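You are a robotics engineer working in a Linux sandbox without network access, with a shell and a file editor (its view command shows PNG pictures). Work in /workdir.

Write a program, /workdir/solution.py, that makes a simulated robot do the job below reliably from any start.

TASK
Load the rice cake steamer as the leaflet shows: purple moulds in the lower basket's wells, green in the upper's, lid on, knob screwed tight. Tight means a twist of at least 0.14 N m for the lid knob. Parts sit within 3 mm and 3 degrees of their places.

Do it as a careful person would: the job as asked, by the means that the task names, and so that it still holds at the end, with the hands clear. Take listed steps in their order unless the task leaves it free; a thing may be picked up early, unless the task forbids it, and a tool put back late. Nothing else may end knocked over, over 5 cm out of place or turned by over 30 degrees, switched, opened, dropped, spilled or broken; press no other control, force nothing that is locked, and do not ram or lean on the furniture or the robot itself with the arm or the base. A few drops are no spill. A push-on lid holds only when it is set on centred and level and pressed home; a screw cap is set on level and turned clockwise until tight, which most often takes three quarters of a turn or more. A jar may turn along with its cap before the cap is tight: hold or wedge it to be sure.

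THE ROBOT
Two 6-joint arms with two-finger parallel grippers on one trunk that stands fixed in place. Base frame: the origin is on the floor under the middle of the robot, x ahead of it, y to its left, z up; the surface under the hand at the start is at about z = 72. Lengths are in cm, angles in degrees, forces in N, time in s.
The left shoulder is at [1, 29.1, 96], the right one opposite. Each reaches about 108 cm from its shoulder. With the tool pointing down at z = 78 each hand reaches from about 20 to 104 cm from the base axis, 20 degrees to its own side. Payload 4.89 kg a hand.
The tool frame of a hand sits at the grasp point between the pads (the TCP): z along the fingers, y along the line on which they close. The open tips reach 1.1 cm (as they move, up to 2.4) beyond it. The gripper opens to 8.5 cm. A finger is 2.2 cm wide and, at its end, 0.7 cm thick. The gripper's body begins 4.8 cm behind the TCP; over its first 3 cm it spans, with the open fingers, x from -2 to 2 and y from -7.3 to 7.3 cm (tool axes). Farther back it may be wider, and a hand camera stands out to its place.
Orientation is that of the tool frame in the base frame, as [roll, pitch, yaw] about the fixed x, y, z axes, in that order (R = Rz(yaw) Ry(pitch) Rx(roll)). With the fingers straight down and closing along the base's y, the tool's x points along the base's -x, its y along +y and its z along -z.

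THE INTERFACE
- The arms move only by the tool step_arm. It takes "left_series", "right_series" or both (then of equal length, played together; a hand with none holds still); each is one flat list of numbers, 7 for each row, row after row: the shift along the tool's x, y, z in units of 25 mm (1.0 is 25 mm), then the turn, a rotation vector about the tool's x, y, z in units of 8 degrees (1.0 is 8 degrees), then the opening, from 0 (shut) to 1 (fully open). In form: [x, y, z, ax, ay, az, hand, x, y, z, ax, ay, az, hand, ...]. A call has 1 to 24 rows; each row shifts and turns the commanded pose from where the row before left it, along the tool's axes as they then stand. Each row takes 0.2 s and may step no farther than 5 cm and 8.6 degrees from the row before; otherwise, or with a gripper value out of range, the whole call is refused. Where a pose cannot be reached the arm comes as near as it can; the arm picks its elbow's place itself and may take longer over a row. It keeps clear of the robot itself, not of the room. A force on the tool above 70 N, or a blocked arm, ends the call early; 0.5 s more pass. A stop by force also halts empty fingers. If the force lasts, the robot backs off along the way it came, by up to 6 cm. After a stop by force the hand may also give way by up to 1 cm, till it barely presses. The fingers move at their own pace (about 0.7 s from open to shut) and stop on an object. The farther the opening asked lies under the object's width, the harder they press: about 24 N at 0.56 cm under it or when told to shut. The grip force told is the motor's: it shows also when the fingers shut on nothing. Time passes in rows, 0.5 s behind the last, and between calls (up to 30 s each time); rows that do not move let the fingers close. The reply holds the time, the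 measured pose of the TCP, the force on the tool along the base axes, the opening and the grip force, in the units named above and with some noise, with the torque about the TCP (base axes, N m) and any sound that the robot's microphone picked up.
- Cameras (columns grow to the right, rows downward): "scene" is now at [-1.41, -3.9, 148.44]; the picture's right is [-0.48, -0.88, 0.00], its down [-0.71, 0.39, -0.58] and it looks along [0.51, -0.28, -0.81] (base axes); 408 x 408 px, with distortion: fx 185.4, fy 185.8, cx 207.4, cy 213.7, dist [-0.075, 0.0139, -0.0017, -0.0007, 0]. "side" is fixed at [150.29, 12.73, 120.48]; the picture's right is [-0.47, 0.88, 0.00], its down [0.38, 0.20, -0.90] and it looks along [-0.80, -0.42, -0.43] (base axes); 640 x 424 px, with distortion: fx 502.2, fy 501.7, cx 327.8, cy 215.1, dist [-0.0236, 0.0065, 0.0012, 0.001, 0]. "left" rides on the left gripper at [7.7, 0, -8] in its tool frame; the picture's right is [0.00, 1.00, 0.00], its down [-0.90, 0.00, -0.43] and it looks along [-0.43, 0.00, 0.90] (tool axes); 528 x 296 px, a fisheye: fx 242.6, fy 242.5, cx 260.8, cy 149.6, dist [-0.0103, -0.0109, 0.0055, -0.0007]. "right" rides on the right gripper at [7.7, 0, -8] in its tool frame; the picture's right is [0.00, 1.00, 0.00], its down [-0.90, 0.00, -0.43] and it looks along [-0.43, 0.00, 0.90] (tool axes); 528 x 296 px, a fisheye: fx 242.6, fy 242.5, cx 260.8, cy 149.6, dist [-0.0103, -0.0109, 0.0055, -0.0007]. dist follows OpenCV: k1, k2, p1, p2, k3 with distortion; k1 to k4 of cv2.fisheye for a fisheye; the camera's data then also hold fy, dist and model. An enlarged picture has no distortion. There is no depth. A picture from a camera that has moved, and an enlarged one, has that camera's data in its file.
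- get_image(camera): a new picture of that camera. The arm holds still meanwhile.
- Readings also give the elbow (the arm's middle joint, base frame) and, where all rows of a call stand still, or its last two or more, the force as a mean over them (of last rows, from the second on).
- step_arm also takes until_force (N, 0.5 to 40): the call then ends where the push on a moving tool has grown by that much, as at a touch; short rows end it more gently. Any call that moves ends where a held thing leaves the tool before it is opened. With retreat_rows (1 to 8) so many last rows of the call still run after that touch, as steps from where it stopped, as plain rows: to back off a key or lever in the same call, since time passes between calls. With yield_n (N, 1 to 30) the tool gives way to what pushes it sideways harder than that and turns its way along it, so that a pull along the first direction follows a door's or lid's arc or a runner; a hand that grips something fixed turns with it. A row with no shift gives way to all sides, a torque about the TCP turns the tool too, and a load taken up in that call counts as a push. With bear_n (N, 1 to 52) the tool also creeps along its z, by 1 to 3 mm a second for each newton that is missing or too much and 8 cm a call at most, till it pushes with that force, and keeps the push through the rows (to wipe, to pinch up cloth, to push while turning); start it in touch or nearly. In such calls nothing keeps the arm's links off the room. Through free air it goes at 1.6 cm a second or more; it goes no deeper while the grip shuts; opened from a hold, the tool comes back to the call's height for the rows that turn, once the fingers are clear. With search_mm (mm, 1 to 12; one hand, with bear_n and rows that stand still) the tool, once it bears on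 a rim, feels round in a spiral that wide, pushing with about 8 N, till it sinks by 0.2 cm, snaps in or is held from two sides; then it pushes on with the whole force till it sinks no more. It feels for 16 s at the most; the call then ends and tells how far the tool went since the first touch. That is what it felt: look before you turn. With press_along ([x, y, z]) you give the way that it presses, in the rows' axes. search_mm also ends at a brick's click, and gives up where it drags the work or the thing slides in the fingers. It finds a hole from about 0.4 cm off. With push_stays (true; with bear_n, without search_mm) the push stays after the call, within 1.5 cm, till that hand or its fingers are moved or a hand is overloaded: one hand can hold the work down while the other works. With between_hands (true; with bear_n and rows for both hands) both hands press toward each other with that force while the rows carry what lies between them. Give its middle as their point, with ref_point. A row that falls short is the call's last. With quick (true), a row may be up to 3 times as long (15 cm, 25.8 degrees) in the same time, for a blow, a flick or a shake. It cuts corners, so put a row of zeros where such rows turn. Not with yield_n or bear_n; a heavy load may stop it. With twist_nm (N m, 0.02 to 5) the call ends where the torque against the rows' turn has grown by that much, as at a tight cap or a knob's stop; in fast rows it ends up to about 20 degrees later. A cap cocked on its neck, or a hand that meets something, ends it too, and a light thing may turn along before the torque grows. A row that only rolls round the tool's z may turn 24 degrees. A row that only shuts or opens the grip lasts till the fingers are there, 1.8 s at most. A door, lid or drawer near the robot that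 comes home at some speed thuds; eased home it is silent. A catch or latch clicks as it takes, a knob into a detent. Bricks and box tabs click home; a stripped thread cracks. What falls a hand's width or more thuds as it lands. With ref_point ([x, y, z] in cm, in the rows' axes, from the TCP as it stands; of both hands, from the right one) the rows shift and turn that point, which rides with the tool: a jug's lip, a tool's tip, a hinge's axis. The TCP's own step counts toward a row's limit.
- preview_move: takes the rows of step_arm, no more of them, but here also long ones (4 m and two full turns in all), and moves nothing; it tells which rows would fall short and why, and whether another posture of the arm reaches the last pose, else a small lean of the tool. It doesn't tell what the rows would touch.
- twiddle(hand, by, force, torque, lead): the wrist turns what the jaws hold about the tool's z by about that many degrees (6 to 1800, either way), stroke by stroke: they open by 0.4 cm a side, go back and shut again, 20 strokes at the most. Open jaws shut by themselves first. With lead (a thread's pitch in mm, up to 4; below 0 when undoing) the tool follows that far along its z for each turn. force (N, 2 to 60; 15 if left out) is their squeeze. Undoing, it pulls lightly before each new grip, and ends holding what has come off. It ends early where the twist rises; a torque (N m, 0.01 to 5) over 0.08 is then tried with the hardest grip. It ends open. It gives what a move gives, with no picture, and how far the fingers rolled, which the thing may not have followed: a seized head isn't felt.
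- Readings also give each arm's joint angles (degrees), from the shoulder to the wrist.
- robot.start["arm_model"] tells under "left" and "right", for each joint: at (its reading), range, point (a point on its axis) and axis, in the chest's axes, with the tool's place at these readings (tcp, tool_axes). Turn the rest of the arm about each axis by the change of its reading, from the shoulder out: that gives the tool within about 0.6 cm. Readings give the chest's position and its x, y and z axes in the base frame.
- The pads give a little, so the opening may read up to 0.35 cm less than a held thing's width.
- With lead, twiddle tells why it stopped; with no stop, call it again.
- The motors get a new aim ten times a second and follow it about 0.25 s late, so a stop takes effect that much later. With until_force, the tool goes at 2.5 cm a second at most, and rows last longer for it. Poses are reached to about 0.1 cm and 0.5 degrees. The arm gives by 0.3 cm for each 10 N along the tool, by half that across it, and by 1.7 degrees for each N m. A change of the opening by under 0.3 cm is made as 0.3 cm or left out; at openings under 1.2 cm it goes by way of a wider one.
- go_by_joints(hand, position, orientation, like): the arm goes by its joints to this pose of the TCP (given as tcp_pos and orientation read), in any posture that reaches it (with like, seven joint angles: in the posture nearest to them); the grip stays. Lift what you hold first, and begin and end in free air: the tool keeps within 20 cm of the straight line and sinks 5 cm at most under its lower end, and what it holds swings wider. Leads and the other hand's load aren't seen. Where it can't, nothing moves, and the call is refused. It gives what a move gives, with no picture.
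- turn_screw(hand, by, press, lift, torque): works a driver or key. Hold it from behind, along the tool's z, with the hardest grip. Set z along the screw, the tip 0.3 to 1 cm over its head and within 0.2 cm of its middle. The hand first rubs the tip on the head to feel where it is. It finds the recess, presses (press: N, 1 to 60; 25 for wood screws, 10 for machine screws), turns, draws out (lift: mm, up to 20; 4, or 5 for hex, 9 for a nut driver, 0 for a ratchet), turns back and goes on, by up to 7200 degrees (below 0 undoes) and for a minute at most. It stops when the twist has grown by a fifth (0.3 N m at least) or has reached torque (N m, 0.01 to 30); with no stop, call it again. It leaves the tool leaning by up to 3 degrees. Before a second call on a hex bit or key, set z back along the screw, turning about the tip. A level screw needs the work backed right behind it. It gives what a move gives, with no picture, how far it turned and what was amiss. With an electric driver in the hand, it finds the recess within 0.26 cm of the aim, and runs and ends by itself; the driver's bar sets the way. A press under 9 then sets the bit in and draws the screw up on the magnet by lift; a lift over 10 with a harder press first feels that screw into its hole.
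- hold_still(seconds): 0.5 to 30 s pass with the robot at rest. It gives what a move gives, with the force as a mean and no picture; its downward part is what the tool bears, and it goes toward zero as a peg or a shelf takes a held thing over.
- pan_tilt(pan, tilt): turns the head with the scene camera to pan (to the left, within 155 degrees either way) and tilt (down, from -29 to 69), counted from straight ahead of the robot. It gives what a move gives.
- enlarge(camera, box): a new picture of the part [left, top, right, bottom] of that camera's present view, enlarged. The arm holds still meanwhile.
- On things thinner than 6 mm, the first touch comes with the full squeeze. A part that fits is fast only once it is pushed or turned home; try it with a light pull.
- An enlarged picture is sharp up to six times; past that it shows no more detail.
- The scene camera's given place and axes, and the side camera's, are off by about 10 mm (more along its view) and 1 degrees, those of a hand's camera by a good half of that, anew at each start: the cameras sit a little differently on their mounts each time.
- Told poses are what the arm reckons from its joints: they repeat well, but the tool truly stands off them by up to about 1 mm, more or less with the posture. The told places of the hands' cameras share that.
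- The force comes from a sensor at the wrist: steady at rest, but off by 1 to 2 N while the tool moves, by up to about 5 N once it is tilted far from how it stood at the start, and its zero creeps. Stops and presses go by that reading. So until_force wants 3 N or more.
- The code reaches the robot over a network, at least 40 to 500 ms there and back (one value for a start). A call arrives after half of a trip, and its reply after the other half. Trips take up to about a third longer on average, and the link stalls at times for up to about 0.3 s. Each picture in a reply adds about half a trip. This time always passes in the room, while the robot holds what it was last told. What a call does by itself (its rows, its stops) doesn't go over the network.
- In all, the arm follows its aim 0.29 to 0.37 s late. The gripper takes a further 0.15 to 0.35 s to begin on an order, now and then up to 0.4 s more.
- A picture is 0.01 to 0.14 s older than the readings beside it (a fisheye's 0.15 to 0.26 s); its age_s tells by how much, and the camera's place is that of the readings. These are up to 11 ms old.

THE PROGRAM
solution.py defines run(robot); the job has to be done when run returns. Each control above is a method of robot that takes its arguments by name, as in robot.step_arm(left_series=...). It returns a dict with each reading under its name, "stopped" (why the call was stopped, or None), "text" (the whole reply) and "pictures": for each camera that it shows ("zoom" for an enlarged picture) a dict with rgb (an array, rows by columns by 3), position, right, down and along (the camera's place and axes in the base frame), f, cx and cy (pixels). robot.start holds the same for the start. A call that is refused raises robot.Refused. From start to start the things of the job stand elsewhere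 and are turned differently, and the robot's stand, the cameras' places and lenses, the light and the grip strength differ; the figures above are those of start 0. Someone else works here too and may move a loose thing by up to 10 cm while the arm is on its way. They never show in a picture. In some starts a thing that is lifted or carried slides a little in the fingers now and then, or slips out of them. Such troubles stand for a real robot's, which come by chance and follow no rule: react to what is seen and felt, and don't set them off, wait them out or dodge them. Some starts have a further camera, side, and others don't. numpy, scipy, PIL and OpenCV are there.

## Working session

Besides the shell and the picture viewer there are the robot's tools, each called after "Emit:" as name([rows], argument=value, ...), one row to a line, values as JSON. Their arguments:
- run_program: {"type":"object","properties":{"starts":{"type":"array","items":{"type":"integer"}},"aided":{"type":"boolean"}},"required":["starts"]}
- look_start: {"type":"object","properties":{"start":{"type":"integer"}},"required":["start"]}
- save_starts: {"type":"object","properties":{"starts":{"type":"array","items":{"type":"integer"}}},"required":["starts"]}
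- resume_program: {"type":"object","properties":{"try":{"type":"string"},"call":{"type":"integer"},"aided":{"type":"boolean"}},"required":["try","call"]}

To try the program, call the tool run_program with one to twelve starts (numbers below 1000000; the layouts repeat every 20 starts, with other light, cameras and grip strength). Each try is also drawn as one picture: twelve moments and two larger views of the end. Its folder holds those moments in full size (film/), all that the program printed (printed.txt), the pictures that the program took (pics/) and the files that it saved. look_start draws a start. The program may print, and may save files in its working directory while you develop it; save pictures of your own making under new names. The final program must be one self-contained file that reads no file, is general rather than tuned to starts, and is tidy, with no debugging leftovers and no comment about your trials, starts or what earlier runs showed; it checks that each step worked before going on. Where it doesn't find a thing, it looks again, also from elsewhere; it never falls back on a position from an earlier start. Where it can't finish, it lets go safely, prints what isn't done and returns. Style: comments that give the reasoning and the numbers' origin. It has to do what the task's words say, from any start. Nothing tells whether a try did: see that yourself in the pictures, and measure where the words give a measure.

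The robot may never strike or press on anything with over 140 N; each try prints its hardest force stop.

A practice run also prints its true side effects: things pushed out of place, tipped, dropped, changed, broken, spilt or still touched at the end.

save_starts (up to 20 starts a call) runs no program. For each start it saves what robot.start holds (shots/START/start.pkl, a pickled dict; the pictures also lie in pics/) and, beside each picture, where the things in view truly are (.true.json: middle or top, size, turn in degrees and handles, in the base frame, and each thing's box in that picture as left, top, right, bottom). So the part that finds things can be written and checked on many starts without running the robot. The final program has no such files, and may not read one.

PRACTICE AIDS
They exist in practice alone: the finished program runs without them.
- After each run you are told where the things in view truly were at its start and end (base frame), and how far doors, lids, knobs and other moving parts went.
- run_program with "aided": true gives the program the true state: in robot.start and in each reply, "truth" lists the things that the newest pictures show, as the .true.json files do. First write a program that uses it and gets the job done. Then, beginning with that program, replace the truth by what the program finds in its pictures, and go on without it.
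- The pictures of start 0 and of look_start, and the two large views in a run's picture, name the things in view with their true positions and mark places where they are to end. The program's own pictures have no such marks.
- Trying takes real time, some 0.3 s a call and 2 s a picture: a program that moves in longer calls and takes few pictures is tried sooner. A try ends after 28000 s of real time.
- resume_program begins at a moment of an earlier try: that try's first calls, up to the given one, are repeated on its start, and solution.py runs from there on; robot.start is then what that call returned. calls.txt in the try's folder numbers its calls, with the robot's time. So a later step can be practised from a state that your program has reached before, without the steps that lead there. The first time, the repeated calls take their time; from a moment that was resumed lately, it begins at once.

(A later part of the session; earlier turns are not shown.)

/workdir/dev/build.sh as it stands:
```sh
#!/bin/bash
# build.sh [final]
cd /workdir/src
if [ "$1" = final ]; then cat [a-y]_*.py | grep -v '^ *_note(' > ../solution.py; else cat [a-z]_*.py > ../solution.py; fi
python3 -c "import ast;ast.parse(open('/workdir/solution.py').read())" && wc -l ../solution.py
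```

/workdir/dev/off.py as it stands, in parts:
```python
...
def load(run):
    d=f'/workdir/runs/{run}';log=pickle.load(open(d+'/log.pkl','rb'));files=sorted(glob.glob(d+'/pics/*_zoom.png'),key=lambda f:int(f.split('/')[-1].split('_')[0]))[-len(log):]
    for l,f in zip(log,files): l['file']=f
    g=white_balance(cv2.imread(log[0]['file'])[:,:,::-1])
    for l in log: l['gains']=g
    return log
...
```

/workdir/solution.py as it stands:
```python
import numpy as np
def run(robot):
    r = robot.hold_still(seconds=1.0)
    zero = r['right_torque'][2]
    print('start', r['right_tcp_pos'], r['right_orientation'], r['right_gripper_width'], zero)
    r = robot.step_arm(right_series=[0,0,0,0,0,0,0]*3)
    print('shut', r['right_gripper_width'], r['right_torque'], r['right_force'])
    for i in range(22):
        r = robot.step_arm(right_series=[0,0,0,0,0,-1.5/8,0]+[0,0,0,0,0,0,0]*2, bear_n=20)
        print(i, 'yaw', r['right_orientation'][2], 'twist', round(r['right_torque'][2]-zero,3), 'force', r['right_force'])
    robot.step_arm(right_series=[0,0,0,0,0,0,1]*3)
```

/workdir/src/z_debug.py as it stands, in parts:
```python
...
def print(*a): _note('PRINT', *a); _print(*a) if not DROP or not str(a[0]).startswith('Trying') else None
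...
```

```bash
cd /workdir && ls runs/051_start609; grep -n "def roll" -A14 src/c_arm.py; grep -n "def play" -A40 src/c_arm.py; grep -n "def grip" -A12 src/c_arm.py;  grep -n "def ease_off" -A14 src/c_arm.py; cat src/z_debug.py | head -95
```

```text
calls.txt
film
film.png
pics
printed.txt
solution.py
164:    def roll(self, angle, step, **options):
165-        """Turn the hand about its own axis; with the fingers down, that is clockwise."""
166-        angles = np.linspace(0, angle, round(angle / step) + 1)[1:]
167-        return self.play([self.aim * upright((0, 0, 0), a) for a in angles], **options)
168-
169-    def grip(self, opening):
170-        """Set the fingers and wait for them. Gives the width that they end at."""
171-        self.opening = min(opening, FULL_OPENING)
172-        self.play([self.aim])
173-        return self.width
174-
175-    def ease_off(self, opening):
176-        """Open the fingers after a push. That leaves the commanded pose up to 6 mm under the tool,
177-        which shows only in a move; so the hand goes up by as much and takes its bearings anew."""
178-        self.grip(opening)
118:    def play(self, poses, **options):
119-        """One row for each pose. Gives the reason if the robot stopped early, else None."""
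120-        for first in range(0, len(poses), 24):
121-            rows = poses[first:first + 24]
122-            series = []
123-            for before, pose in zip([self.aim] + rows, rows):
124-                row = before.inverse() * pose
125-                series += [*(row.p / 2.5), *(turn_vector(row.R) / 8), self.opening / FULL_OPENING]
126-            options[self.side + '_series'] = [float(value) for value in series]
127-            try:
128-                self.reading = self.robot.step_arm(**options)
129-            except self.robot.Refused as refusal:
130-                raise Trouble(f'a move was refused ({refusal})') from refusal
131-            self.aim = rows[-1]
132-            if self.reading['stopped']:
133-                break
134-        if self.reading['stopped'] or 'bear_n' in options:     # the robot has moved the aim itself
135-            self.aim = self.pose
136-        return self.reading['stopped']
137-
138-    def move(self, poses, **options):
139-        """Play poses in free air, and come to rest so that a picture will be sharp."""
140-        stopped = self.play(poses + poses[-1:], **options)
141-        # The robot reaches its aim to 0.1 cm and 0.5 degrees. Following the readings only in
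142-        # part averages that out of the tracked aim; a larger gap means that it fell short.
143-        pose = self.pose
144-        shift, rotation = pose.p - self.aim.p, turn_vector(pose.R @ self.aim.R.T)
145-        short = np.linalg.norm(shift) > 0.6 or np.linalg.norm(rotation) > 2.5
146-        _note('short', shift, rotation, self.reading['text'][:700].replace('\n', ' | ')) if short else None
147-        self.aim = pose if short else self.aim.nudged(np.r_[0.5 * shift, 0.25 * rotation])
148-        return stopped or ('it fell short of its aim' if short else None)
149-
150-    def straight(self, goal, step=2.0, **options):
151-        return self.move(between(self.aim, goal, step), **options)
152-
153-    def feel(self, goal, step=0.15, force=4.0):
154-        """Creep straight to a pose, till a touch. Gives how far before it the touch came."""
155-        back = self.aim.p - goal.p
156-        if not self.play(between(self.aim, goal, step), until_force=force):
157-            return None
158-        # The command stays on the rows' line, as far along as the tool got.
169:    def grip(self, opening):
170-        """Set the fingers and wait for them. Gives the width that they end at."""
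171-        self.opening = min(opening, FULL_OPENING)
172-        self.play([self.aim])
173-        return self.width
174-
175-    def ease_off(self, opening):
176-        """Open the fingers after a push. That leaves the commanded pose up to 6 mm under the tool,
177-        which shows only in a move; so the hand goes up by as much and takes its bearings anew."""
178-        self.grip(opening)
179-        self.play([self.aim.raised(0.6)] * 2)
180-        self.aim = self.pose
181-
175:    def ease_off(self, opening):
176-        """Open the fingers after a push. That leaves the commanded pose up to 6 mm under the tool,
177-        which shows only in a move; so the hand goes up by as much and takes its bearings anew."""
178-        self.grip(opening)
179-        self.play([self.aim.raised(0.6)] * 2)
180-        self.aim = self.pose
181-
182-
183-# ---------------------------------------------------------------------------------------------
184-# What stands where, and the ways between
185-
186-def climb(track, spare, height_cost):
187-    """The cheapest heights along a track of poses, by a shortest-path search; None if blocked."""
188-    start, goal = track[0], track[-1]
189-    heights = np.arange(min(start.p[2], goal.p[2]), max(start.p[2], goal.p[2]) + 20, 1.4)


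# ==== development only ====
import pickle, traceback, sys, os
np.set_printoptions(precision=2, suppress=True, linewidth=170)
DROP = {}   #DROP
if DROP: TRIES = 10
_KIND = {'steamer pot': 'pot', 'steamer basket': 'basket', 'steamer lid': 'lid', 'lid knob': 'knob', 'purple cake mould': 'purple', 'green cake mould': 'green'}
_MOVES = []
_LOG, _NOTES, _S = [], [], {'truth': None, 'n': 0, 't': 0, 'drops': 0}
def _note(*a): _NOTES.append(f"[{_S['n']} t{_S['t']:.0f}] " + ' '.join(str(x) for x in a))
class _Spy:
    def __init__(s, robot): s._r = robot; s.start = robot.start; s.Refused = robot.Refused
    def __getattr__(s, name):
        f = getattr(s._r, name)
        def g(**k):
            r = f(**k); _S['n'] += 1; _S['t'] = r.get('t', _S['t'])
            if name == 'enlarge': _S['truth'] = r.get('truth'); _S['pic'] = r['pictures']['zoom']
            if name == 'step_arm': _MOVES.append(f"[{_S['n']} t{_S['t']:.1f}] {len(k.get('right_series', ())) // 7} {({a: b for a, b in k.items() if 'series' not in a})} dz {2.5 * sum(k.get('right_series', [0] * 7)[2::7]):.2f} {r['right_tcp_pos']} F {r['right_force']} T {r['right_torque']} w {r['right_gripper_width']} | " + ' / '.join(l for l in r['text'].split('\n') if not l.startswith(('left_', 'right_', 't:', 'chest', 'head', 'truth')))[:300])
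            extra = [l for l in r['text'].split('\n') if ('sound' in l.lower() or 'hear' in l.lower())]
            if r.get('stopped') and 'as much as was asked' not in r['stopped'] or extra: _note('STOP', (r.get('stopped') or '')[:80], extra, r.get('right_tcp_pos'), r.get('right_gripper_width'))
            return r
        return g
def _err(kind, pose):
    T = [t for t in _S['truth'] or [] if _KIND.get(t['name']) == kind]
    if not T: return ''
    c = pose(HEIGHT[kind] / 2 * UP); t = min(T, key=lambda t: np.linalg.norm(t['centre'] - c))
    return f"err {c - t['centre']} tilt {pose.tilt:.1f}/{t['tilt']}" + (f" yaw {wrap(pose.yaw - t['yaw']):.1f}" if kind in PANS else '')
def _wrap(name, after):
    f = getattr(Job, name)
    def g(self, *a, **k):
        r = f(self, *a, **k); after(self, r, *a); return r
    setattr(Job, name, g)
def _look(self, v, *a):
    st = [f.name for f in traceback.extract_stack() if f.name not in ('g', '_look', 'look_at')]
    _LOG.append(dict(n=_S['n'], pic={k: x for k, x in _S['pic'].items() if k != 'rgb'}, p=v.tool.p, R=v.tool.R, w=self.arm.width, truth=_S['truth'], tag='/'.join(st[-2:]),
        mount=self.mount and (self.mount.p, self.mount.R), table=self.room.table, held=self.held and (self.held.kind, self.held.pose.p, self.held.pose.R), leaflet=self.room.leaflet and (self.room.leaflet.p, self.room.leaflet.R), ground=self.room.ground,
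        parts=[(q.kind, q.pose.p, q.pose.R, q in self.room.stack) for q in self.room.loose + self.room.stack]))
_wrap('look', _look)
_wrap('refit', lambda s, r, v, p, *a: (p.kind in LARGE or not r) and _note('refit', p.kind, r and _err(p.kind, r)))
_wrap('measure_held', lambda s, r: _note('held', s.held.kind, r, s.held.pose.p, round(180 - s.held.pose.tilt, 1), _err(s.held.kind, s.arm.pose * s.held.pose)))
_wrap('pick', lambda s, r, p, *a: _note('picked', p.kind, p.pose.p, _err(p.kind, p.pose), s.held.pose.p, round(180 - s.held.pose.tilt, 1), s.arm.width))
_wrap('lower', lambda s, r, tool, *a: _note('lowered', r and round(r, 2), s.arm.pose.p - tool.p, s.arm.read('force')))
_wrap('track_down', lambda s, r, l: _note('tracked', l.kind, l.middle, '->', [(p.middle, _err(p.kind, p.pose)) for p in s.room.loose[-1:] if p.kind == l.kind], len(s.room.loose)))
_wrap('screw_down', lambda s, r: _note('screwed', r, s.arm.pose.p - s.stud(), s.arm.read('torque')))
_wrap('survey', lambda s, r: _note('survey', s.mount.p, turn_vector(s.mount.R), round(s.room.table, 2), ''.join(sorted(p.kind[0] for p in s.room.loose)), s.room.leaflet.p))
_travel = Job.travel
def _dropping_travel(self, goal):
    rng = _S['rng']
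    st = [f.name for f in traceback.extract_stack()]
    key = self.held and self.held.kind
    if self.held and 'set_down' not in st and not self.lost and _S.get(key, 0) < DROP.get(key, 0) and ('swing_in' not in st or rng.random() < 0.3):
        _S[key] = _S.get(key, 0) + 1
        way = self.room.route(self.arm.aim, goal, self.hand(), self.held.pose); k = rng.integers(max(len(way) - DROP.get('late', 99), 1), len(way) + 1); arm = self.arm
        tip = rng.choice(DROP.get('tip', [0])) if self.held.kind not in LARGE else 0
        arm.play(way[:max(k - 2, 0)]) if k > 2 else None
        if tip:
            arm.play(way[max(k - 2, 0):k]); g = arm.aim * Pose(R=turn([0, tip, 0])); g = g.raised(2.0)
            if self.room.room_for(g, self.hand(), self.room.solids()) > 1: arm.straight(g)
            arm.grip(self.held_width + 1.5)
        else:
            arm.opening = self.held_width + 2.0; arm.play(way[max(k - 2, 0):k + 1])
        arm.move([arm.aim] * 3); _note('DROPPED', self.held.kind, k, len(way), tip, (arm.pose * self.held.pose).p); self.back_off(5); arm.grip(0); self.check()
    return _travel(self, goal)
Job.travel = _dropping_travel
def _after_pick(s, r, p, *a):
    if DROP.get('misplace') and p.kind == 'basket' and a and a[0] is not None and not _S.get('mis'):
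        _S['mis'] = 1; e = DROP['misplace'] * heading(_S['rng'].uniform(0, 360)); _note('MISPLACED', e); s.sight_top(s.top().pose.raised(1, e))
_wrap('pick', _after_pick)
_lower = Job.lower
def _dropping_lower(self, tool, *a):
    if DROP.get('onstud') and self.held.kind == 'knob' and not _S.get('onstud') and span(tool.p - self.stud()) < 3:
        _S['onstud'] = 1; self.arm.straight(tool.raised(_S['rng'].uniform(0.3, 1.5))); self.arm.grip(4.6); _note('DROPPED on stud'); self.back_off(5); self.arm.grip(0); self.check()
    return _lower(self, tool, *a)
Job.lower = _dropping_lower
_print = print
def print(*a): _note('PRINT', *a); _print(*a) if not DROP or not str(a[0]).startswith('Trying') else None
_run = run
def run(robot):
    _S['rng'] = np.random.default_rng(int(abs(sum(robot.start['right_tcp_pos']) * 100)) + DROP.get('seed', 0))
    try: _run(_Spy(robot))
    except Exception: _note(traceback.format_exc()); _print(traceback.format_exc()[-600:])
    finally:
        pickle.dump(_LOG, open('log.pkl', 'wb')); open('notes.txt', 'w').write('\n'.join(_NOTES) + '\n'); open('moves.txt', 'w').write('\n'.join(_MOVES) + '\n')
```

```bash
cd /workdir && cp dev/final_v3.py solution.py; for d in runs/049_* runs/050_*; do echo "== $d"; grep -B1 "twist_nm" $d/moves.txt | grep -v '^--' | tail -4 | sed -E 's/\{.*\} dz [-0-9.]+//' | cut -c1-250; grep "'bear_n': 10" $d/moves.txt | sed -E 's/.* T (\[[^]]*\]).*/\1/' | tr '\n' ' '; echo; done 2>/dev/null | head -80
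```

```text
== runs/049_start500
[305 t665.5] 1  [71.91, -32.68, 91.49] F [0.6, -0.1, 0.4] T [0.04, 0.05, -0.02] w 3.27 | right joints allow a turn about the tool's z of: [310.0, -30.0]
[306 t671.8] 20  [71.91, -32.73, 91.41] F [-1.8, -0.1, 8.6] T [0.06, 0.05, 0.01] w 3.27 | right joints allow a turn about the tool's z of: [30.0, -310.0]
[311 t686.8] 1  [71.91, -32.68, 91.31] F [0.2, 0.1, 0.5] T [-0.03, 0.04, -0.01] w 3.24 | right joints allow a turn about the tool's z of: [310.0, -30.0]
[312 t688.3] 20  [71.92, -32.66, 91.27] F [0.1, -0.1, 1.2] T [0.04, 0.02, -0.04] w 3.24 | right joints allow a turn about the tool's z of: [290.0, -50.0] / stopped in row 4 (right hand): the torque grew by the amount asked; the commanded pose is now 
[-0.01, 0.16, 0.22] 
== runs/049_start501
[313 t631.0] 1  [71.86, -32.74, 91.35] F [0.9, 0.3, 0.4] T [-0.05, 0.09, -0.01] w 3.25 | right joints allow a turn about the tool's z of: [310.0, -30.0]
[314 t636.6] 20  [71.87, -32.75, 91.23] F [-0.4, 0.8, 6.3] T [-0.11, 0.16, 0.03] w 3.25 | right joints allow a turn about the tool's z of: [30.0, -310.0]
[319 t651.1] 1  [71.9, -32.72, 91.17] F [1.0, 0.2, 0.9] T [-0.04, 0.14, 0.01] w 3.25 | right joints allow a turn about the tool's z of: [310.0, -30.0]
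[320 t652.6] 20  [71.91, -32.71, 91.15] F [0.5, 0.4, 1.5] T [-0.02, 0.06, -0.05] w 3.19 | right joints allow a turn about the tool's z of: [270.0, -70.0] / stopped in row 5 (right hand): the torque grew by the amount asked; the commanded pose is now 
[-0.05, 0.17, 0.17] [0.03, 0.19, 0.2] [0.0, 0.21, 0.2] [-0.01, 0.22, 0.22] 
== runs/049_start502
[340 t670.5] 1  [71.95, -32.73, 91.34] F [0.0, 0.1, -0.2] T [-0.02, -0.03, 0.0] w 3.29 | right joints allow a turn about the tool's z of: [310.0, -30.0]
[341 t675.2] 20  [71.93, -32.78, 91.29] F [-1.7, 0.1, 8.2] T [-0.01, 0.1, 0.01] w 3.29 | right joints allow a turn about the tool's z of: [30.0, -310.0]
[346 t688.3] 1  [71.94, -32.71, 91.14] F [0.4, 0.4, -0.3] T [-0.04, 0.01, -0.02] w 3.26 | right joints allow a turn about the tool's z of: [310.0, -30.0]
[347 t689.6] 20  [71.96, -32.69, 91.12] F [0.0, 0.2, 0.0] T [-0.01, 0.0, -0.03] w 3.26 | right joints allow a turn about the tool's z of: [280.0, -60.0] / stopped in row 4 (right hand): the torque grew by the amount asked; the commanded pose is now t
[-0.09, 0.07, 0.24] 
== runs/049_start503
[313 t639.0] 1  [71.98, -32.59, 91.39] F [0.4, -0.9, 0.1] T [0.17, 0.01, -0.04] w 3.28 | right joints allow a turn about the tool's z of: [310.0, -30.0]
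[314 t645.8] 20  [71.98, -32.64, 91.31] F [-1.6, -0.6, 8.5] T [0.1, 0.11, 0.02] w 3.28 | right joints allow a turn about the tool's z of: [30.0, -310.0]
[319 t659.5] 1  [71.97, -32.6, 91.26] F [0.4, 0.0, 0.9] T [-0.08, 0.05, 0.01] w 3.24 | right joints allow a turn about the tool's z of: [310.0, -30.0]
[320 t661.0] 20  [71.98, -32.59, 91.24] F [0.1, -0.8, 0.5] T [0.11, 0.01, -0.03] w 3.24 | right joints allow a turn about the tool's z of: [290.0, -60.0] / stopped in row 4 (right hand): the torque grew by the amount asked; the commanded pose is now 
[0.06, 0.17, 0.25] 
== runs/049_start504
[303 t636.4] 1  [72.05, -32.74, 91.27] F [-0.1, -0.3, 0.3] T [0.02, -0.01, 0.0] w 3.24 | right joints allow a turn about the tool's z of: [310.0, -30.0]
[304 t642.0] 20  [72.06, -32.73, 91.18] F [-1.8, -0.4, 6.2] T [-0.14, -0.16, 0.04] w 3.24 | right joints allow a turn about the tool's z of: [30.0, -310.0]
[309 t656.4] 1  [72.07, -32.72, 91.43] F [0.0, -0.5, 0.6] T [0.02, 0.02, 0.01] w 3.28 | right joints allow a turn about the tool's z of: [310.0, -30.0]
[310 t657.9] 20  [72.07, -32.72, 91.42] F [0.2, -0.1, 1.2] T [-0.04, 0.03, -0.03] w 3.28 | right joints allow a turn about the tool's z of: [280.0, -60.0] / stopped in row 4 (right hand): the torque grew by the amount asked; the commanded pose is now
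[-0.03, 0.11, 0.27] 
== runs/049_start505
[289 t536.5] 1  [71.98, -32.88, 91.45] F [0.4, 0.4, -0.1] T [-0.05, 0.09, -0.02] w 3.25 | right joints allow a turn about the tool's z of: [310.0, -30.0]
[290 t541.6] 20  [71.98, -32.88, 91.37] F [-1.4, -0.1, 8.6] T [-0.02, 0.18, 0.04] w 3.25 | right joints allow a turn about the tool's z of: [30.0, -310.0]
[295 t554.5] 1  [71.98, -32.85, 91.29] F [0.3, 0.5, 0.2] T [-0.06, 0.06, -0.01] w 3.25 | right joints allow a turn about the tool's z of: [310.0, -30.0]
[296 t558.5] 20  [71.99, -32.87, 91.17] F [0.4, 0.7, 0.2] T [0.01, 0.16, -0.03] w 3.25 | right joints allow a turn about the tool's z of: [120.0, -220.0] / stopped in row 16 (right hand): the torque grew by the amount asked; the commanded pose is now
[-0.08, 0.1, 0.13] [-0.07, 0.21, 0.23] 
== runs/049_start506
[313 t727.9] 1  [72.05, -32.77, 91.38] F [-0.7, 1.5, -0.6] T [-0.2, -0.1, 0.01] w 3.28 | right joints allow a turn about the tool's z of: [310.0, -30.0]
[314 t733.4] 20  [72.05, -32.78, 91.28] F [-2.4, 1.5, 7.5] T [-0.17, -0.01, 0.04] w 3.28 | right joints allow a turn about the tool's z of: [30.0, -310.0]
[319 t748.7] 1  [72.04, -32.78, 91.51] F [-1.0, 1.3, -1.3] T [-0.2, -0.09, -0.02] w 3.19 | right joints allow a turn about the tool's z of: [310.0, -30.0]
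[320 t750.4] 20  [72.05, -32.76, 91.5] F [-1.0, 1.9, 0.5] T [-0.22, -0.11, -0.05] w 3.19 | right joints allow a turn about the tool's z of: [290.0, -60.0] / stopped in row 4 (right hand): the torque grew by the amount asked; the commanded pose is now
[-0.24, 0.06, 0.24] 
== runs/049_start507
[289 t603.9] 1  [72.07, -32.65, 91.25] F [-0.6, -0.4, 0.5] T [0.04, -0.08, 0.01] w 3.23 | right joints allow a turn about the tool's z of: [310.0, -30.0]
[290 t608.8] 20  [72.08, -32.7, 91.14] F [-1.7, 0.0, 6.0] T [0.03, 0.02, 0.04] w 3.23 | right joints allow a turn about the tool's z of: [30.0, -310.0]
[295 t623.0] 1  [72.09, -32.64, 91.45] F [-0.4, 0.2, 0.3] T [-0.01, -0.05, 0.02] w 3.23 | right joints allow a turn about the tool's z of: [310.0, -30.0]
[296 t624.5] 20  [72.08, -32.62, 91.44] F [0.1, 0.1, -0.3] T [0.0, -0.02, 0.03] w 3.23 | right joints allow a turn about the tool's z of: [280.0, -60.0] / stopped in row 4 (right hand): the torque grew by the amount asked; the commanded pose is now t
[0.05, 0.01, 0.24] 
== runs/049_start508
[338 t739.7] 1  [71.86, -32.8, 91.24] F [-0.7, 0.4, 1.3] T [-0.08, -0.15, 0.02] w 3.2 | right joints allow a turn about the tool's z of: [310.0, -30.0]
[339 t745.9] 20  [71.88, -32.84, 91.15] F [1.0, -0.5, 6.0] T [-0.04, 0.02, 0.05] w 3.2 | right joints allow a turn about the tool's z of: [30.0, -310.0]
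[344 t760.4] 1  [71.86, -32.77, 91.43] F [0.0, -0.5, 0.5] T [0.02, 0.0, 0.02] w 3.28 | right joints allow a turn about the tool's z of: [310.0, -30.0]
[345 t762.7] 20  [71.91, -32.81, 91.39] F [-0.2, -0.4, 1.0] T [-0.01, -0.08, 0.03] w 3.28 | right joints allow a turn about the tool's z of: [260.0, -90.0] / stopped in row 6 (right hand): the torque grew by the amount asked; the commanded pose is no
[-0.02, 0.1, 0.25] 
== runs/049_start509
[313 t683.8] 1  [71.96, -27.66, 91.6] F [1.1, 0.4, 0.5] T [-0.05, 0.13, -0.03] w 3.29 | right joints allow a turn about the tool's z of: [310.0, -30.0]
[314 t691.2] 20  [71.97, -27.72, 91.52] F [-1.9, 0.2, 7.7] T [-0.08, 0.05, 0.01] w 3.29 | right joints allow a turn about the tool's z of: [30.0, -310.0]
[319 t706.0] 1  [71.94, -27.7, 91.45] F [-0.2, -0.3, -0.5] T [0.02, 0.02, 0.01] w 3.29 | right joints allow a turn about the tool's z of: [310.0, -30.0]
[320 t707.9] 20  [71.97, -27.69, 91.43] F [1.1, 0.2, 0.4] T [0.0, 0.21, -0.05] w 3.29 | right joints allow a turn about the tool's z of: [260.0, -90.0] / stopped in row 6 (right hand): the torque grew by the amount asked; the commanded pose is now th
[-0.1, 0.3, 0.23] 
== runs/049_start510
[289 t602.2] 1  [71.97, -32.69, 91.34] F [-0.7, 0.4, 0.0] T [-0.04, -0.09, 0.02] w 3.24 | right joints allow a turn about the tool's z of: [310.0, -30.0]
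[290 t607.1] 20  [71.96, -32.74, 91.25] F [-2.5, 0.2, 8.7] T [-0.04, -0.05, 0.02] w 3.24 | right joints allow a turn about the tool's z of: [30.0, -310.0]
[295 t621.2] 1  [71.95, -32.73, 91.45] F [-0.9, 0.5, -0.3] T [-0.06, -0.13, 0.0] w 3.28 | right joints allow a turn about the tool's z of: [310.0, -30.0]
[296 t622.9] 20  [71.96, -32.71, 91.44] F [-0.6, 0.7, 0.5] T [-0.04, -0.09, -0.04] w 3.28 | right joints allow a turn about the tool's z of: [280.0, -70.0] / stopped in row 4 (right hand): the torque grew by the amount asked; the commanded pose is no
[-0.04, 0.02, 0.16] [-0.05, 0.06, 0.22] [0.03, -0.03, 0.23] 
== runs/049_start511
[289 t620.1] 1  [72.05, -32.76, 91.45] F [0.5, -0.2, -0.3] T [0.03, 0.08, -0.01] w 3.28 | right joints allow a turn about the tool's z of: [310.0, -30.0]
[290 t625.4] 20  [72.02, -32.79, 91.34] F [-1.5, 0.2, 8.5] T [-0.02, 0.15, 0.01] w 3.28 | right joints allow a turn about the tool's z of: [30.0, -310.0]
[295 t640.0] 1  [72.04, -32.76, 91.22] F [0.5, -0.2, 0.1] T [0.04, 0.09, -0.04] w 3.2 | right joints allow a turn about the tool's z of: [310.0, -30.0]
[296 t641.6] 20  [72.05, -32.75, 91.2] F [0.5, 0.1, 0.2] T [-0.02, 0.07, -0.03] w 3.2 | right joints allow a turn about the tool's z of: [280.0, -70.0] / stopped in row 5 (right hand): the torque grew by the amount asked; the commanded pose is now th
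[0.04, 0.16, 0.22] 
== runs/050_start512
[306 t698.0] 1  [72.1, -32.62, 91.4] F [0.3, -0.2, 0.0] T [0.0, 0.07, 0.0] w 3.26 | right joints allow a turn about the tool's z of: [310.0, -30.0]
[307 t703.1] 20  [72.11, -32.64, 91.3] F [-1.3, -0.4, 8.1] T [0.0, 0.13, 0.03] w 3.26 | right joints allow a turn about the tool's z of: [30.0, -310.0]
[312 t718.2] 1  [72.1, -32.58, 91.48] F [0.4, -0.5, 0.0] T [0.01, 0.02, -0.01] w 3.26 | right joints allow a turn about the tool's z of: [310.0, -30.0]
[313 t721.0] 20  [72.15, -32.57, 91.44] F [-0.2, 0.2, 0.7] T [0.01, 0.02, -0.07] w 3.26 | right joints allow a turn about the tool's z of: [210.0, -140.0] / stopped in row 10 (right hand): the torque grew by the amount asked; the commanded pose is no
[0.05, 0.04, 0.24] 
== runs/050_start513
[290 t562.1] 1  [71.94, -32.75, 91.52] F [0.6, 0.8, -0.3] T [-0.12, 0.05, 0.0] w 3.27 | right joints allow a turn about the tool's z of: [310.0, -30.0]
```

```bash
cd /workdir && cat > solution.py <<'E'
import numpy as np
def run(robot):
    r = robot.start
    print('start', r['right_tcp_pos'], r['right_orientation'], r['right_gripper_width'], r['right_torque'])
    r = robot.step_arm(right_series=[0,0,0,0,0,14/8,0]*20, bear_n=8, twist_nm=0.1)
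    print(r['stopped'], r['right_orientation'], r['right_torque'], r['right_force'])
    print([l for l in r['text'].split('\n') if not l.startswith(('left_', 'right_', 't:', 'chest', 'head', 'truth'))])
E
```

```text
(no output)
```

Emit:
resume_program(try="051_start609", call=318)

```text
start 609: the program ran to its end; ended at 666 s after 1 calls; force stops 0; side effects: rs knob is still touched; picture: runs/053_start609/film.png
truly, at the start (base frame, cm): steamer pot middle [72.0, -27.7, 74.7], turned -180.0 degrees; steamer basket middle [98.1, -30.5, 74.4], turned 140.0 degrees; purple cake mould middle [88.7, -12.9, 73.4], turned 74.0 degrees; purple cake mould middle [72.5, -11.2, 73.4], turned 82.0 degrees; purple cake mould middle [55.0, -12.9, 73.4], turned 16.0 degrees; purple cake mould middle [78.8, -10.0, 73.4], turned 94.0 degrees; purple cake mould middle [62.3, -14.2, 73.4], turned 174.0 degrees; steamer basket middle [48.5, -30.9, 74.4], turned -142.0 degrees; green cake mould middle [35.0, -9.9, 73.4], turned -18.0 degrees; green cake mould middle [42.2, -12.9, 73.4], turned 45.0 degrees; green cake mould middle [65.6, -7.3, 73.4], turned 29.0 degrees; green cake mould middle [28.3, -8.3, 73.4], turned -25.0 degrees; green cake mould middle [57.2, -6.3, 73.4], turned 168.0 degrees; steamer lid middle [107.6, -13.3, 73.9], turned -176.0 degrees; lid knob middle [31.0, -34.0, 73.4], turned -133.0 degrees; steamer leaflet middle [72.0, -48.8, 85.3], turned -180.0 degrees
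truly, at the end (base frame, cm): steamer pot middle [72.0, -27.7, 74.7], turned 180.0 degrees; steamer basket middle [72.0, -27.5, 79.1], turned -180.0 degrees; purple cake mould middle [72.1, -32.2, 78.5], turned 54.0 degrees; purple cake mould middle [74.8, -23.9, 78.5], turned -38.0 degrees; purple cake mould middle [67.7, -29.1, 78.5], turned 76.0 degrees; purple cake mould middle [76.4, -29.1, 78.5], turned 124.0 degrees; purple cake mould middle [69.3, -23.9, 78.5], turned 64.0 degrees; steamer basket middle [72.2, -27.6, 83.2], turned -180.0 degrees; green cake mould middle [69.4, -23.9, 82.6], turned -98.0 degrees; green cake mould middle [74.8, -23.9, 82.6], turned 105.0 degrees; green cake mould middle [72.1, -32.2, 82.6], turned 39.0 degrees; green cake mould middle [67.7, -29.1, 82.6], turned 14.0 degrees; green cake mould middle [76.6, -29.0, 82.6], turned 68.0 degrees; steamer lid middle [72.1, -27.6, 86.8], turned -77.0 degrees; lid knob middle [72.1, -27.6, 89.1], turned 46.0 degrees; steamer leaflet middle [72.0, -48.8, 85.3], turned -180.0 degrees
start [72.12, -27.64, 91.31] [179.9, -0.2, -39.5] 3.27 [0.03, 0.02, -0.01]
None [179.9, 0.0, 40.6] [-0.02, 0.15, 0.01] [-1.3, -0.5, 9.4]
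["right joints allow a turn about the tool's z of: [30.0, -310.0]"]
```

```bash
cd /workdir && cp dev/final_v3.py solution.py; sed -n 23,104p src/f_job.py; python3 - <<'E'
import json,glob,numpy as np
for f in sorted(glob.glob('runs/051_start609/pics/*_zoom.json'))[-26:]:
    d=json.load(open(f)); p=d.get('position'); r=d.get('right')
    print(f[-13:], np.round(p,1), round(float(np.degrees(np.arctan2(r[1],r[0])))), np.round(d['along'],2))
E
```

```text
    def persist(self, step, *arguments):
        """Try a step till it works; after trouble, the hand is cleared first."""
        for attempt in range(1, TRIES + 1):
            try:
                if attempt > 1:
                    self.clear_hand()
                return step(*arguments)
            except Trouble as trouble:
                if attempt == TRIES:
                    raise Failure(trouble) from trouble
                print(f'Trying again: {trouble}.')

    def fetch_lid(self):
        """Bring the lid nearer if the forearm could not get down to it over the full stack."""
        room, lid = self.room, self.find('lid')
        room.stack.append(Part('basket', self.cover_seat().raised(1.0)))
        grip = self.choose_grip(lid)
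        room.stack.pop()
        if grip is None:
            self.pick(lid)
            # Within 97 cm of the arm's base the lid needs so little lean that the wrist stays high.
            self.set_down(lid.pose.p, reach=(45, 97))

    def swing_in(self, hover):
        """Bring a lid from beyond the stack round to its side. If it fell off the far side of the
        rim, it would lean there with its stud out of the arm's reach."""
        middle = (self.arm.aim * self.held.pose).p - self.top().pose.p
        angle = wrap(bearing(middle) - bearing(self.top().pose.p - ARM_BASE))
        if abs(angle) < SIDE and span(middle) > 2 * PAN_RADIUS:
            aside = hover.raised(2 * PAN_RADIUS + 1, heading(bearing(middle) - angle + SIDE))
            if self.room.room_for(aside, self.hand(), self.room.solids()) > 1.0:
                self.travel(aside)

    def place_cover(self, kind):
        part = self.find_upright(kind)
        located = self.room.stands(part)    # else it has fallen onto the stack, and hides it
        if located:
            if self.dropped and self.room.stack[-1].kind in COLOURS:    # it may have hit a mould
                self.fill(self.room.stack[-1].kind)
            views = [self.locate_stack()]
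            while len(self.top().sightings) < 3:    # the pot's axis is the mark for all the rest
                views.append(self.locate_stack(views))
        self.pick(part, self.cover_seat() if kind == 'basket' else None)
        for _ in range(3):      # it may slide in the fingers, or the stack may be moved meanwhile
            if kind == 'basket' and not located:    # the camera cannot see past the lid
                self.locate_stack()
            seat = self.spin_for(self.cover_seat(), 4.0) if kind == 'lid' else self.cover_seat()
            hover = (seat * self.held.pose.inverse()).raised(NESTING + 2.5)
            if kind == 'lid':
                self.swing_in(hover)
            self.travel(hover)
            if self.measure_held() and self.seats(seat, NESTING):
                break
            self.check(self.back_off(3.0))
            located = False
        else:
            raise Trouble(f'the {part} does not sit')
        self.check(self.arm.straight(self.centred(self.arm.aim)))
        self.let_go(6.0)
        self.check_cover(Part(kind, self.centred(seat)))

    def check_cover(self, cover):
        """Look at a basket or the lid that has been set down; if in doubt, from a second side."""
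        self.lost.append(cover)         # until it has been seen in its place
        views = []
        for _ in range(2):
            views.append(self.look_at(cover.pose(HEIGHT[cover.kind] * UP), 20, earlier=views))
            pose = self.refit(views[-1], cover)
            # 0.4 cm are the seat's play and two looks' error. With its foot on the rim at one
            # side, it would be tilted by 2.4 degrees or more.
            if pose and agree(pose, cover.pose, 0.4) and seen_tilt(views[-1], cover.kind, pose) < 2:
                self.room.stack.append(self.lost.pop())
                cover.pose = pose
                return self.sight_top(pose)
        raise Trouble(f'the {cover} is not in its place')

    def add_cover(self, kind):
        """Set a basket or the lid on the stack."""
        if kind == 'basket' and self.top().kind == 'basket':
            self.persist(self.fetch_lid)
        self.persist(self.place_cover, kind)

218_zoom.json [ 70.7 -39.7  99.4] 170 [ 0.08  0.42 -0.9 ]
219_zoom.json [ 70.7 -39.7  99.4] 170 [ 0.08  0.42 -0.9 ]
227_zoom.json [ 57.1 -14.   92. ] -180 [ 0.    0.42 -0.91]
235_zoom.json [ 69.2 -27.8  99.6] 80 [ 0.42 -0.07 -0.91]
236_zoom.json [ 69.2 -27.8  99.6] 80 [ 0.42 -0.07 -0.91]
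243_zoom.json [ 34.8 -12.9  92. ] 90 [ 0.43 -0.   -0.9 ]
251_zoom.json [ 71.  -30.5  99.4] 150 [ 0.22  0.37 -0.9 ]
252_zoom.json [ 71.  -30.5  99.4] 150 [ 0.22  0.37 -0.9 ]
260_zoom.json [ 29.3 -14.9  92.1] 130 [ 0.33  0.28 -0.9 ]
267_zoom.json [ 63.5 -18.9  99.4] 50 [ 0.34 -0.28 -0.9 ]
268_zoom.json [ 63.5 -18.9  99.4] 50 [ 0.34 -0.28 -0.9 ]
276_zoom.json [21.1 -5.5 92.1] 70 [ 0.4  -0.15 -0.9 ]
283_zoom.json [ 60.6 -31.6  99.3] 110 [ 0.4   0.15 -0.9 ]
284_zoom.json [ 60.6 -31.6  99.3] 110 [ 0.4   0.15 -0.9 ]
292_zoom.json [ 66.9 -30.6 107.6] 120 [ 0.37  0.22 -0.9 ]
294_zoom.json [ 67.3 -30.4 104.2] 120 [ 0.37  0.22 -0.9 ]
296_zoom.json [ 77.  -24.9 104.3] 120 [-0.07 -0.04 -1.  ]
298_zoom.json [ 67.1 -30.5 107.6] 120 [ 0.37  0.21 -0.9 ]
300_zoom.json [ 79.9 -16.3  90.3] 90 [ 0.43  0.   -0.9 ]
310_zoom.json [ 64.4 -27.7 101.6] 90 [ 0.43 -0.   -0.9 ]
318_zoom.json [ 66.6 -27.6 108.8] 90 [ 0.42 -0.   -0.91]
320_zoom.json [ 66.1 -27.6 107.7] 90 [ 0.43 -0.   -0.9 ]
322_zoom.json [ 25.5 -34.   93. ] 90 [ 0.23  0.   -0.97]
330_zoom.json [ 76.3 -31.1 103.3] -130 [-0.18  0.15 -0.97]
376_zoom.json [ 72.  -33.6 107.7] 180 [ 0.    0.43 -0.9 ]
378_zoom.json [ 72.2 -35.9 103.5] 180 [ 0.    0.65 -0.76]
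```

```bash
cd /workdir && python3 - <<'E'
import json,glob,numpy as np
for f in sorted(glob.glob('runs/051_start609/pics/*_zoom.json')):
    n=int(f[-13:-10])
    if 125<n<200:
        d=json.load(open(f)); p=d.get('position'); r=d.get('right')
        print(f[-13:], np.round(p,1), round(float(np.degrees(np.arctan2(r[1],r[0])))), np.round(d['along'],2))
E
grep -n "def set_down" -A32 src/e_handler.py
```

```text
132_zoom.json [49.4 -7.9 92. ] 50 [ 0.33 -0.28 -0.9 ]
140_zoom.json [ 60.3 -31.6  95.5] 110 [ 0.4   0.15 -0.9 ]
141_zoom.json [ 60.2 -31.6  95.5] 110 [ 0.4   0.15 -0.9 ]
149_zoom.json [ 66.8 -30.5 103.5] 120 [ 0.37  0.21 -0.9 ]
151_zoom.json [ 67.  -30.4 100.1] 120 [ 0.37  0.21 -0.9 ]
153_zoom.json [ 76.7 -24.7 100.2] 120 [-0.07 -0.04 -1.  ]
156_zoom.json [ 30.2 -28.  115.9] 90 [ 0.44 -0.   -0.9 ]
158_zoom.json [100.  -24.6 109.1] -120 [ 0.07 -0.04 -1.  ]
160_zoom.json [ 91.3 -19.6 109.3] -120 [ 0.29 -0.17 -0.94]
162_zoom.json [ 85.7 -35.7 114.7] 90 [ 0.65 -0.   -0.76]
165_zoom.json [107.8 -13.4  93.6] -70 [ 0.24  0.09 -0.97]
179_zoom.json [ 83.2  -8.8 109.2] 30 [ 0.22 -0.37 -0.9 ]
181_zoom.json [ 77.7   0.8 106.2] 30 [ 0.33 -0.56 -0.76]
184_zoom.json [ 70.9 -24.7 106.2] 120 [ 0.56  0.33 -0.76]
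186_zoom.json [ 87.1 -34.  106.2] 180 [ 0.    0.65 -0.76]
188_zoom.json [ 91.9 -23.6 110. ] -150 [-0.21  0.37 -0.9 ]
190_zoom.json [ 74.9 -32.7 103.5] -150 [-0.21  0.37 -0.9 ]
192_zoom.json [ 39.9 -38.   92.4] 177 [ 0.02  0.43 -0.9 ]
243:    def set_down(self, near, reach=(45, 85)):
244-        """Put the held part on a free spot of the table, at a distance from the arm's base."""
245-        held, room = self.held, self.room
246-        wanted = 2.0 if held.kind in LARGE else 4.5     # a small part needs room for the fingers
247-        if held.kind == 'basket':       # it barely fits beside the stack, which may have shifted
248-            self.locate_stack()
249-
250-        def cost(spot, margin):
251-            beyond = not reach[0] < span(spot - ARM_BASE) < reach[1]
252-            return span(spot - near) + 100 * (beyond + max(wanted - margin, 0))
253-
254-        places = sorted(room.free_spots(RADIUS[held.kind]), key=lambda place: cost(*place))
255-        tools = self.resting_poses([spot for spot, _ in places[:240:8]])
256-        for _ in range(3):
257-            hover = self.travel_to_any(tool.raised(4.0) for tool in tools)
258-            if hover is None:
259-                break
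260-            height = self.lower(hover.raised(-4.0), 1.0)
261-            if height is None or height < 1.5:          # more than any slide in the fingers
262-                self.lost.append(Part(held.kind, self.arm.pose * held.pose))
263-                return self.let_go(6.0)
264-            self.check(self.back_off(4.0))
265-        raise Trouble(f'there is no place to set the {held} down')
266-
267-    def find_upright(self, kind):
268-        """A part that is ready to be picked up. One that has fallen is first stood on the table,
269-        unless it is a basket or the lid that lies nearly level."""
270-        for _ in range(4):
271-            part = self.find(kind)
272-            if self.room.stands(part) or (kind in LARGE and part.pose.tilt < 5):
273-                return part
274-            self.pick(part)
275-            self.set_down(part.middle)
```

```bash
cd /workdir && dev/build.sh final && cmp solution.py dev/final_v3.py && cmp solution.py runs/051_start600/solution.py && echo identical
```

```text
2082 ../solution.py
identical
```

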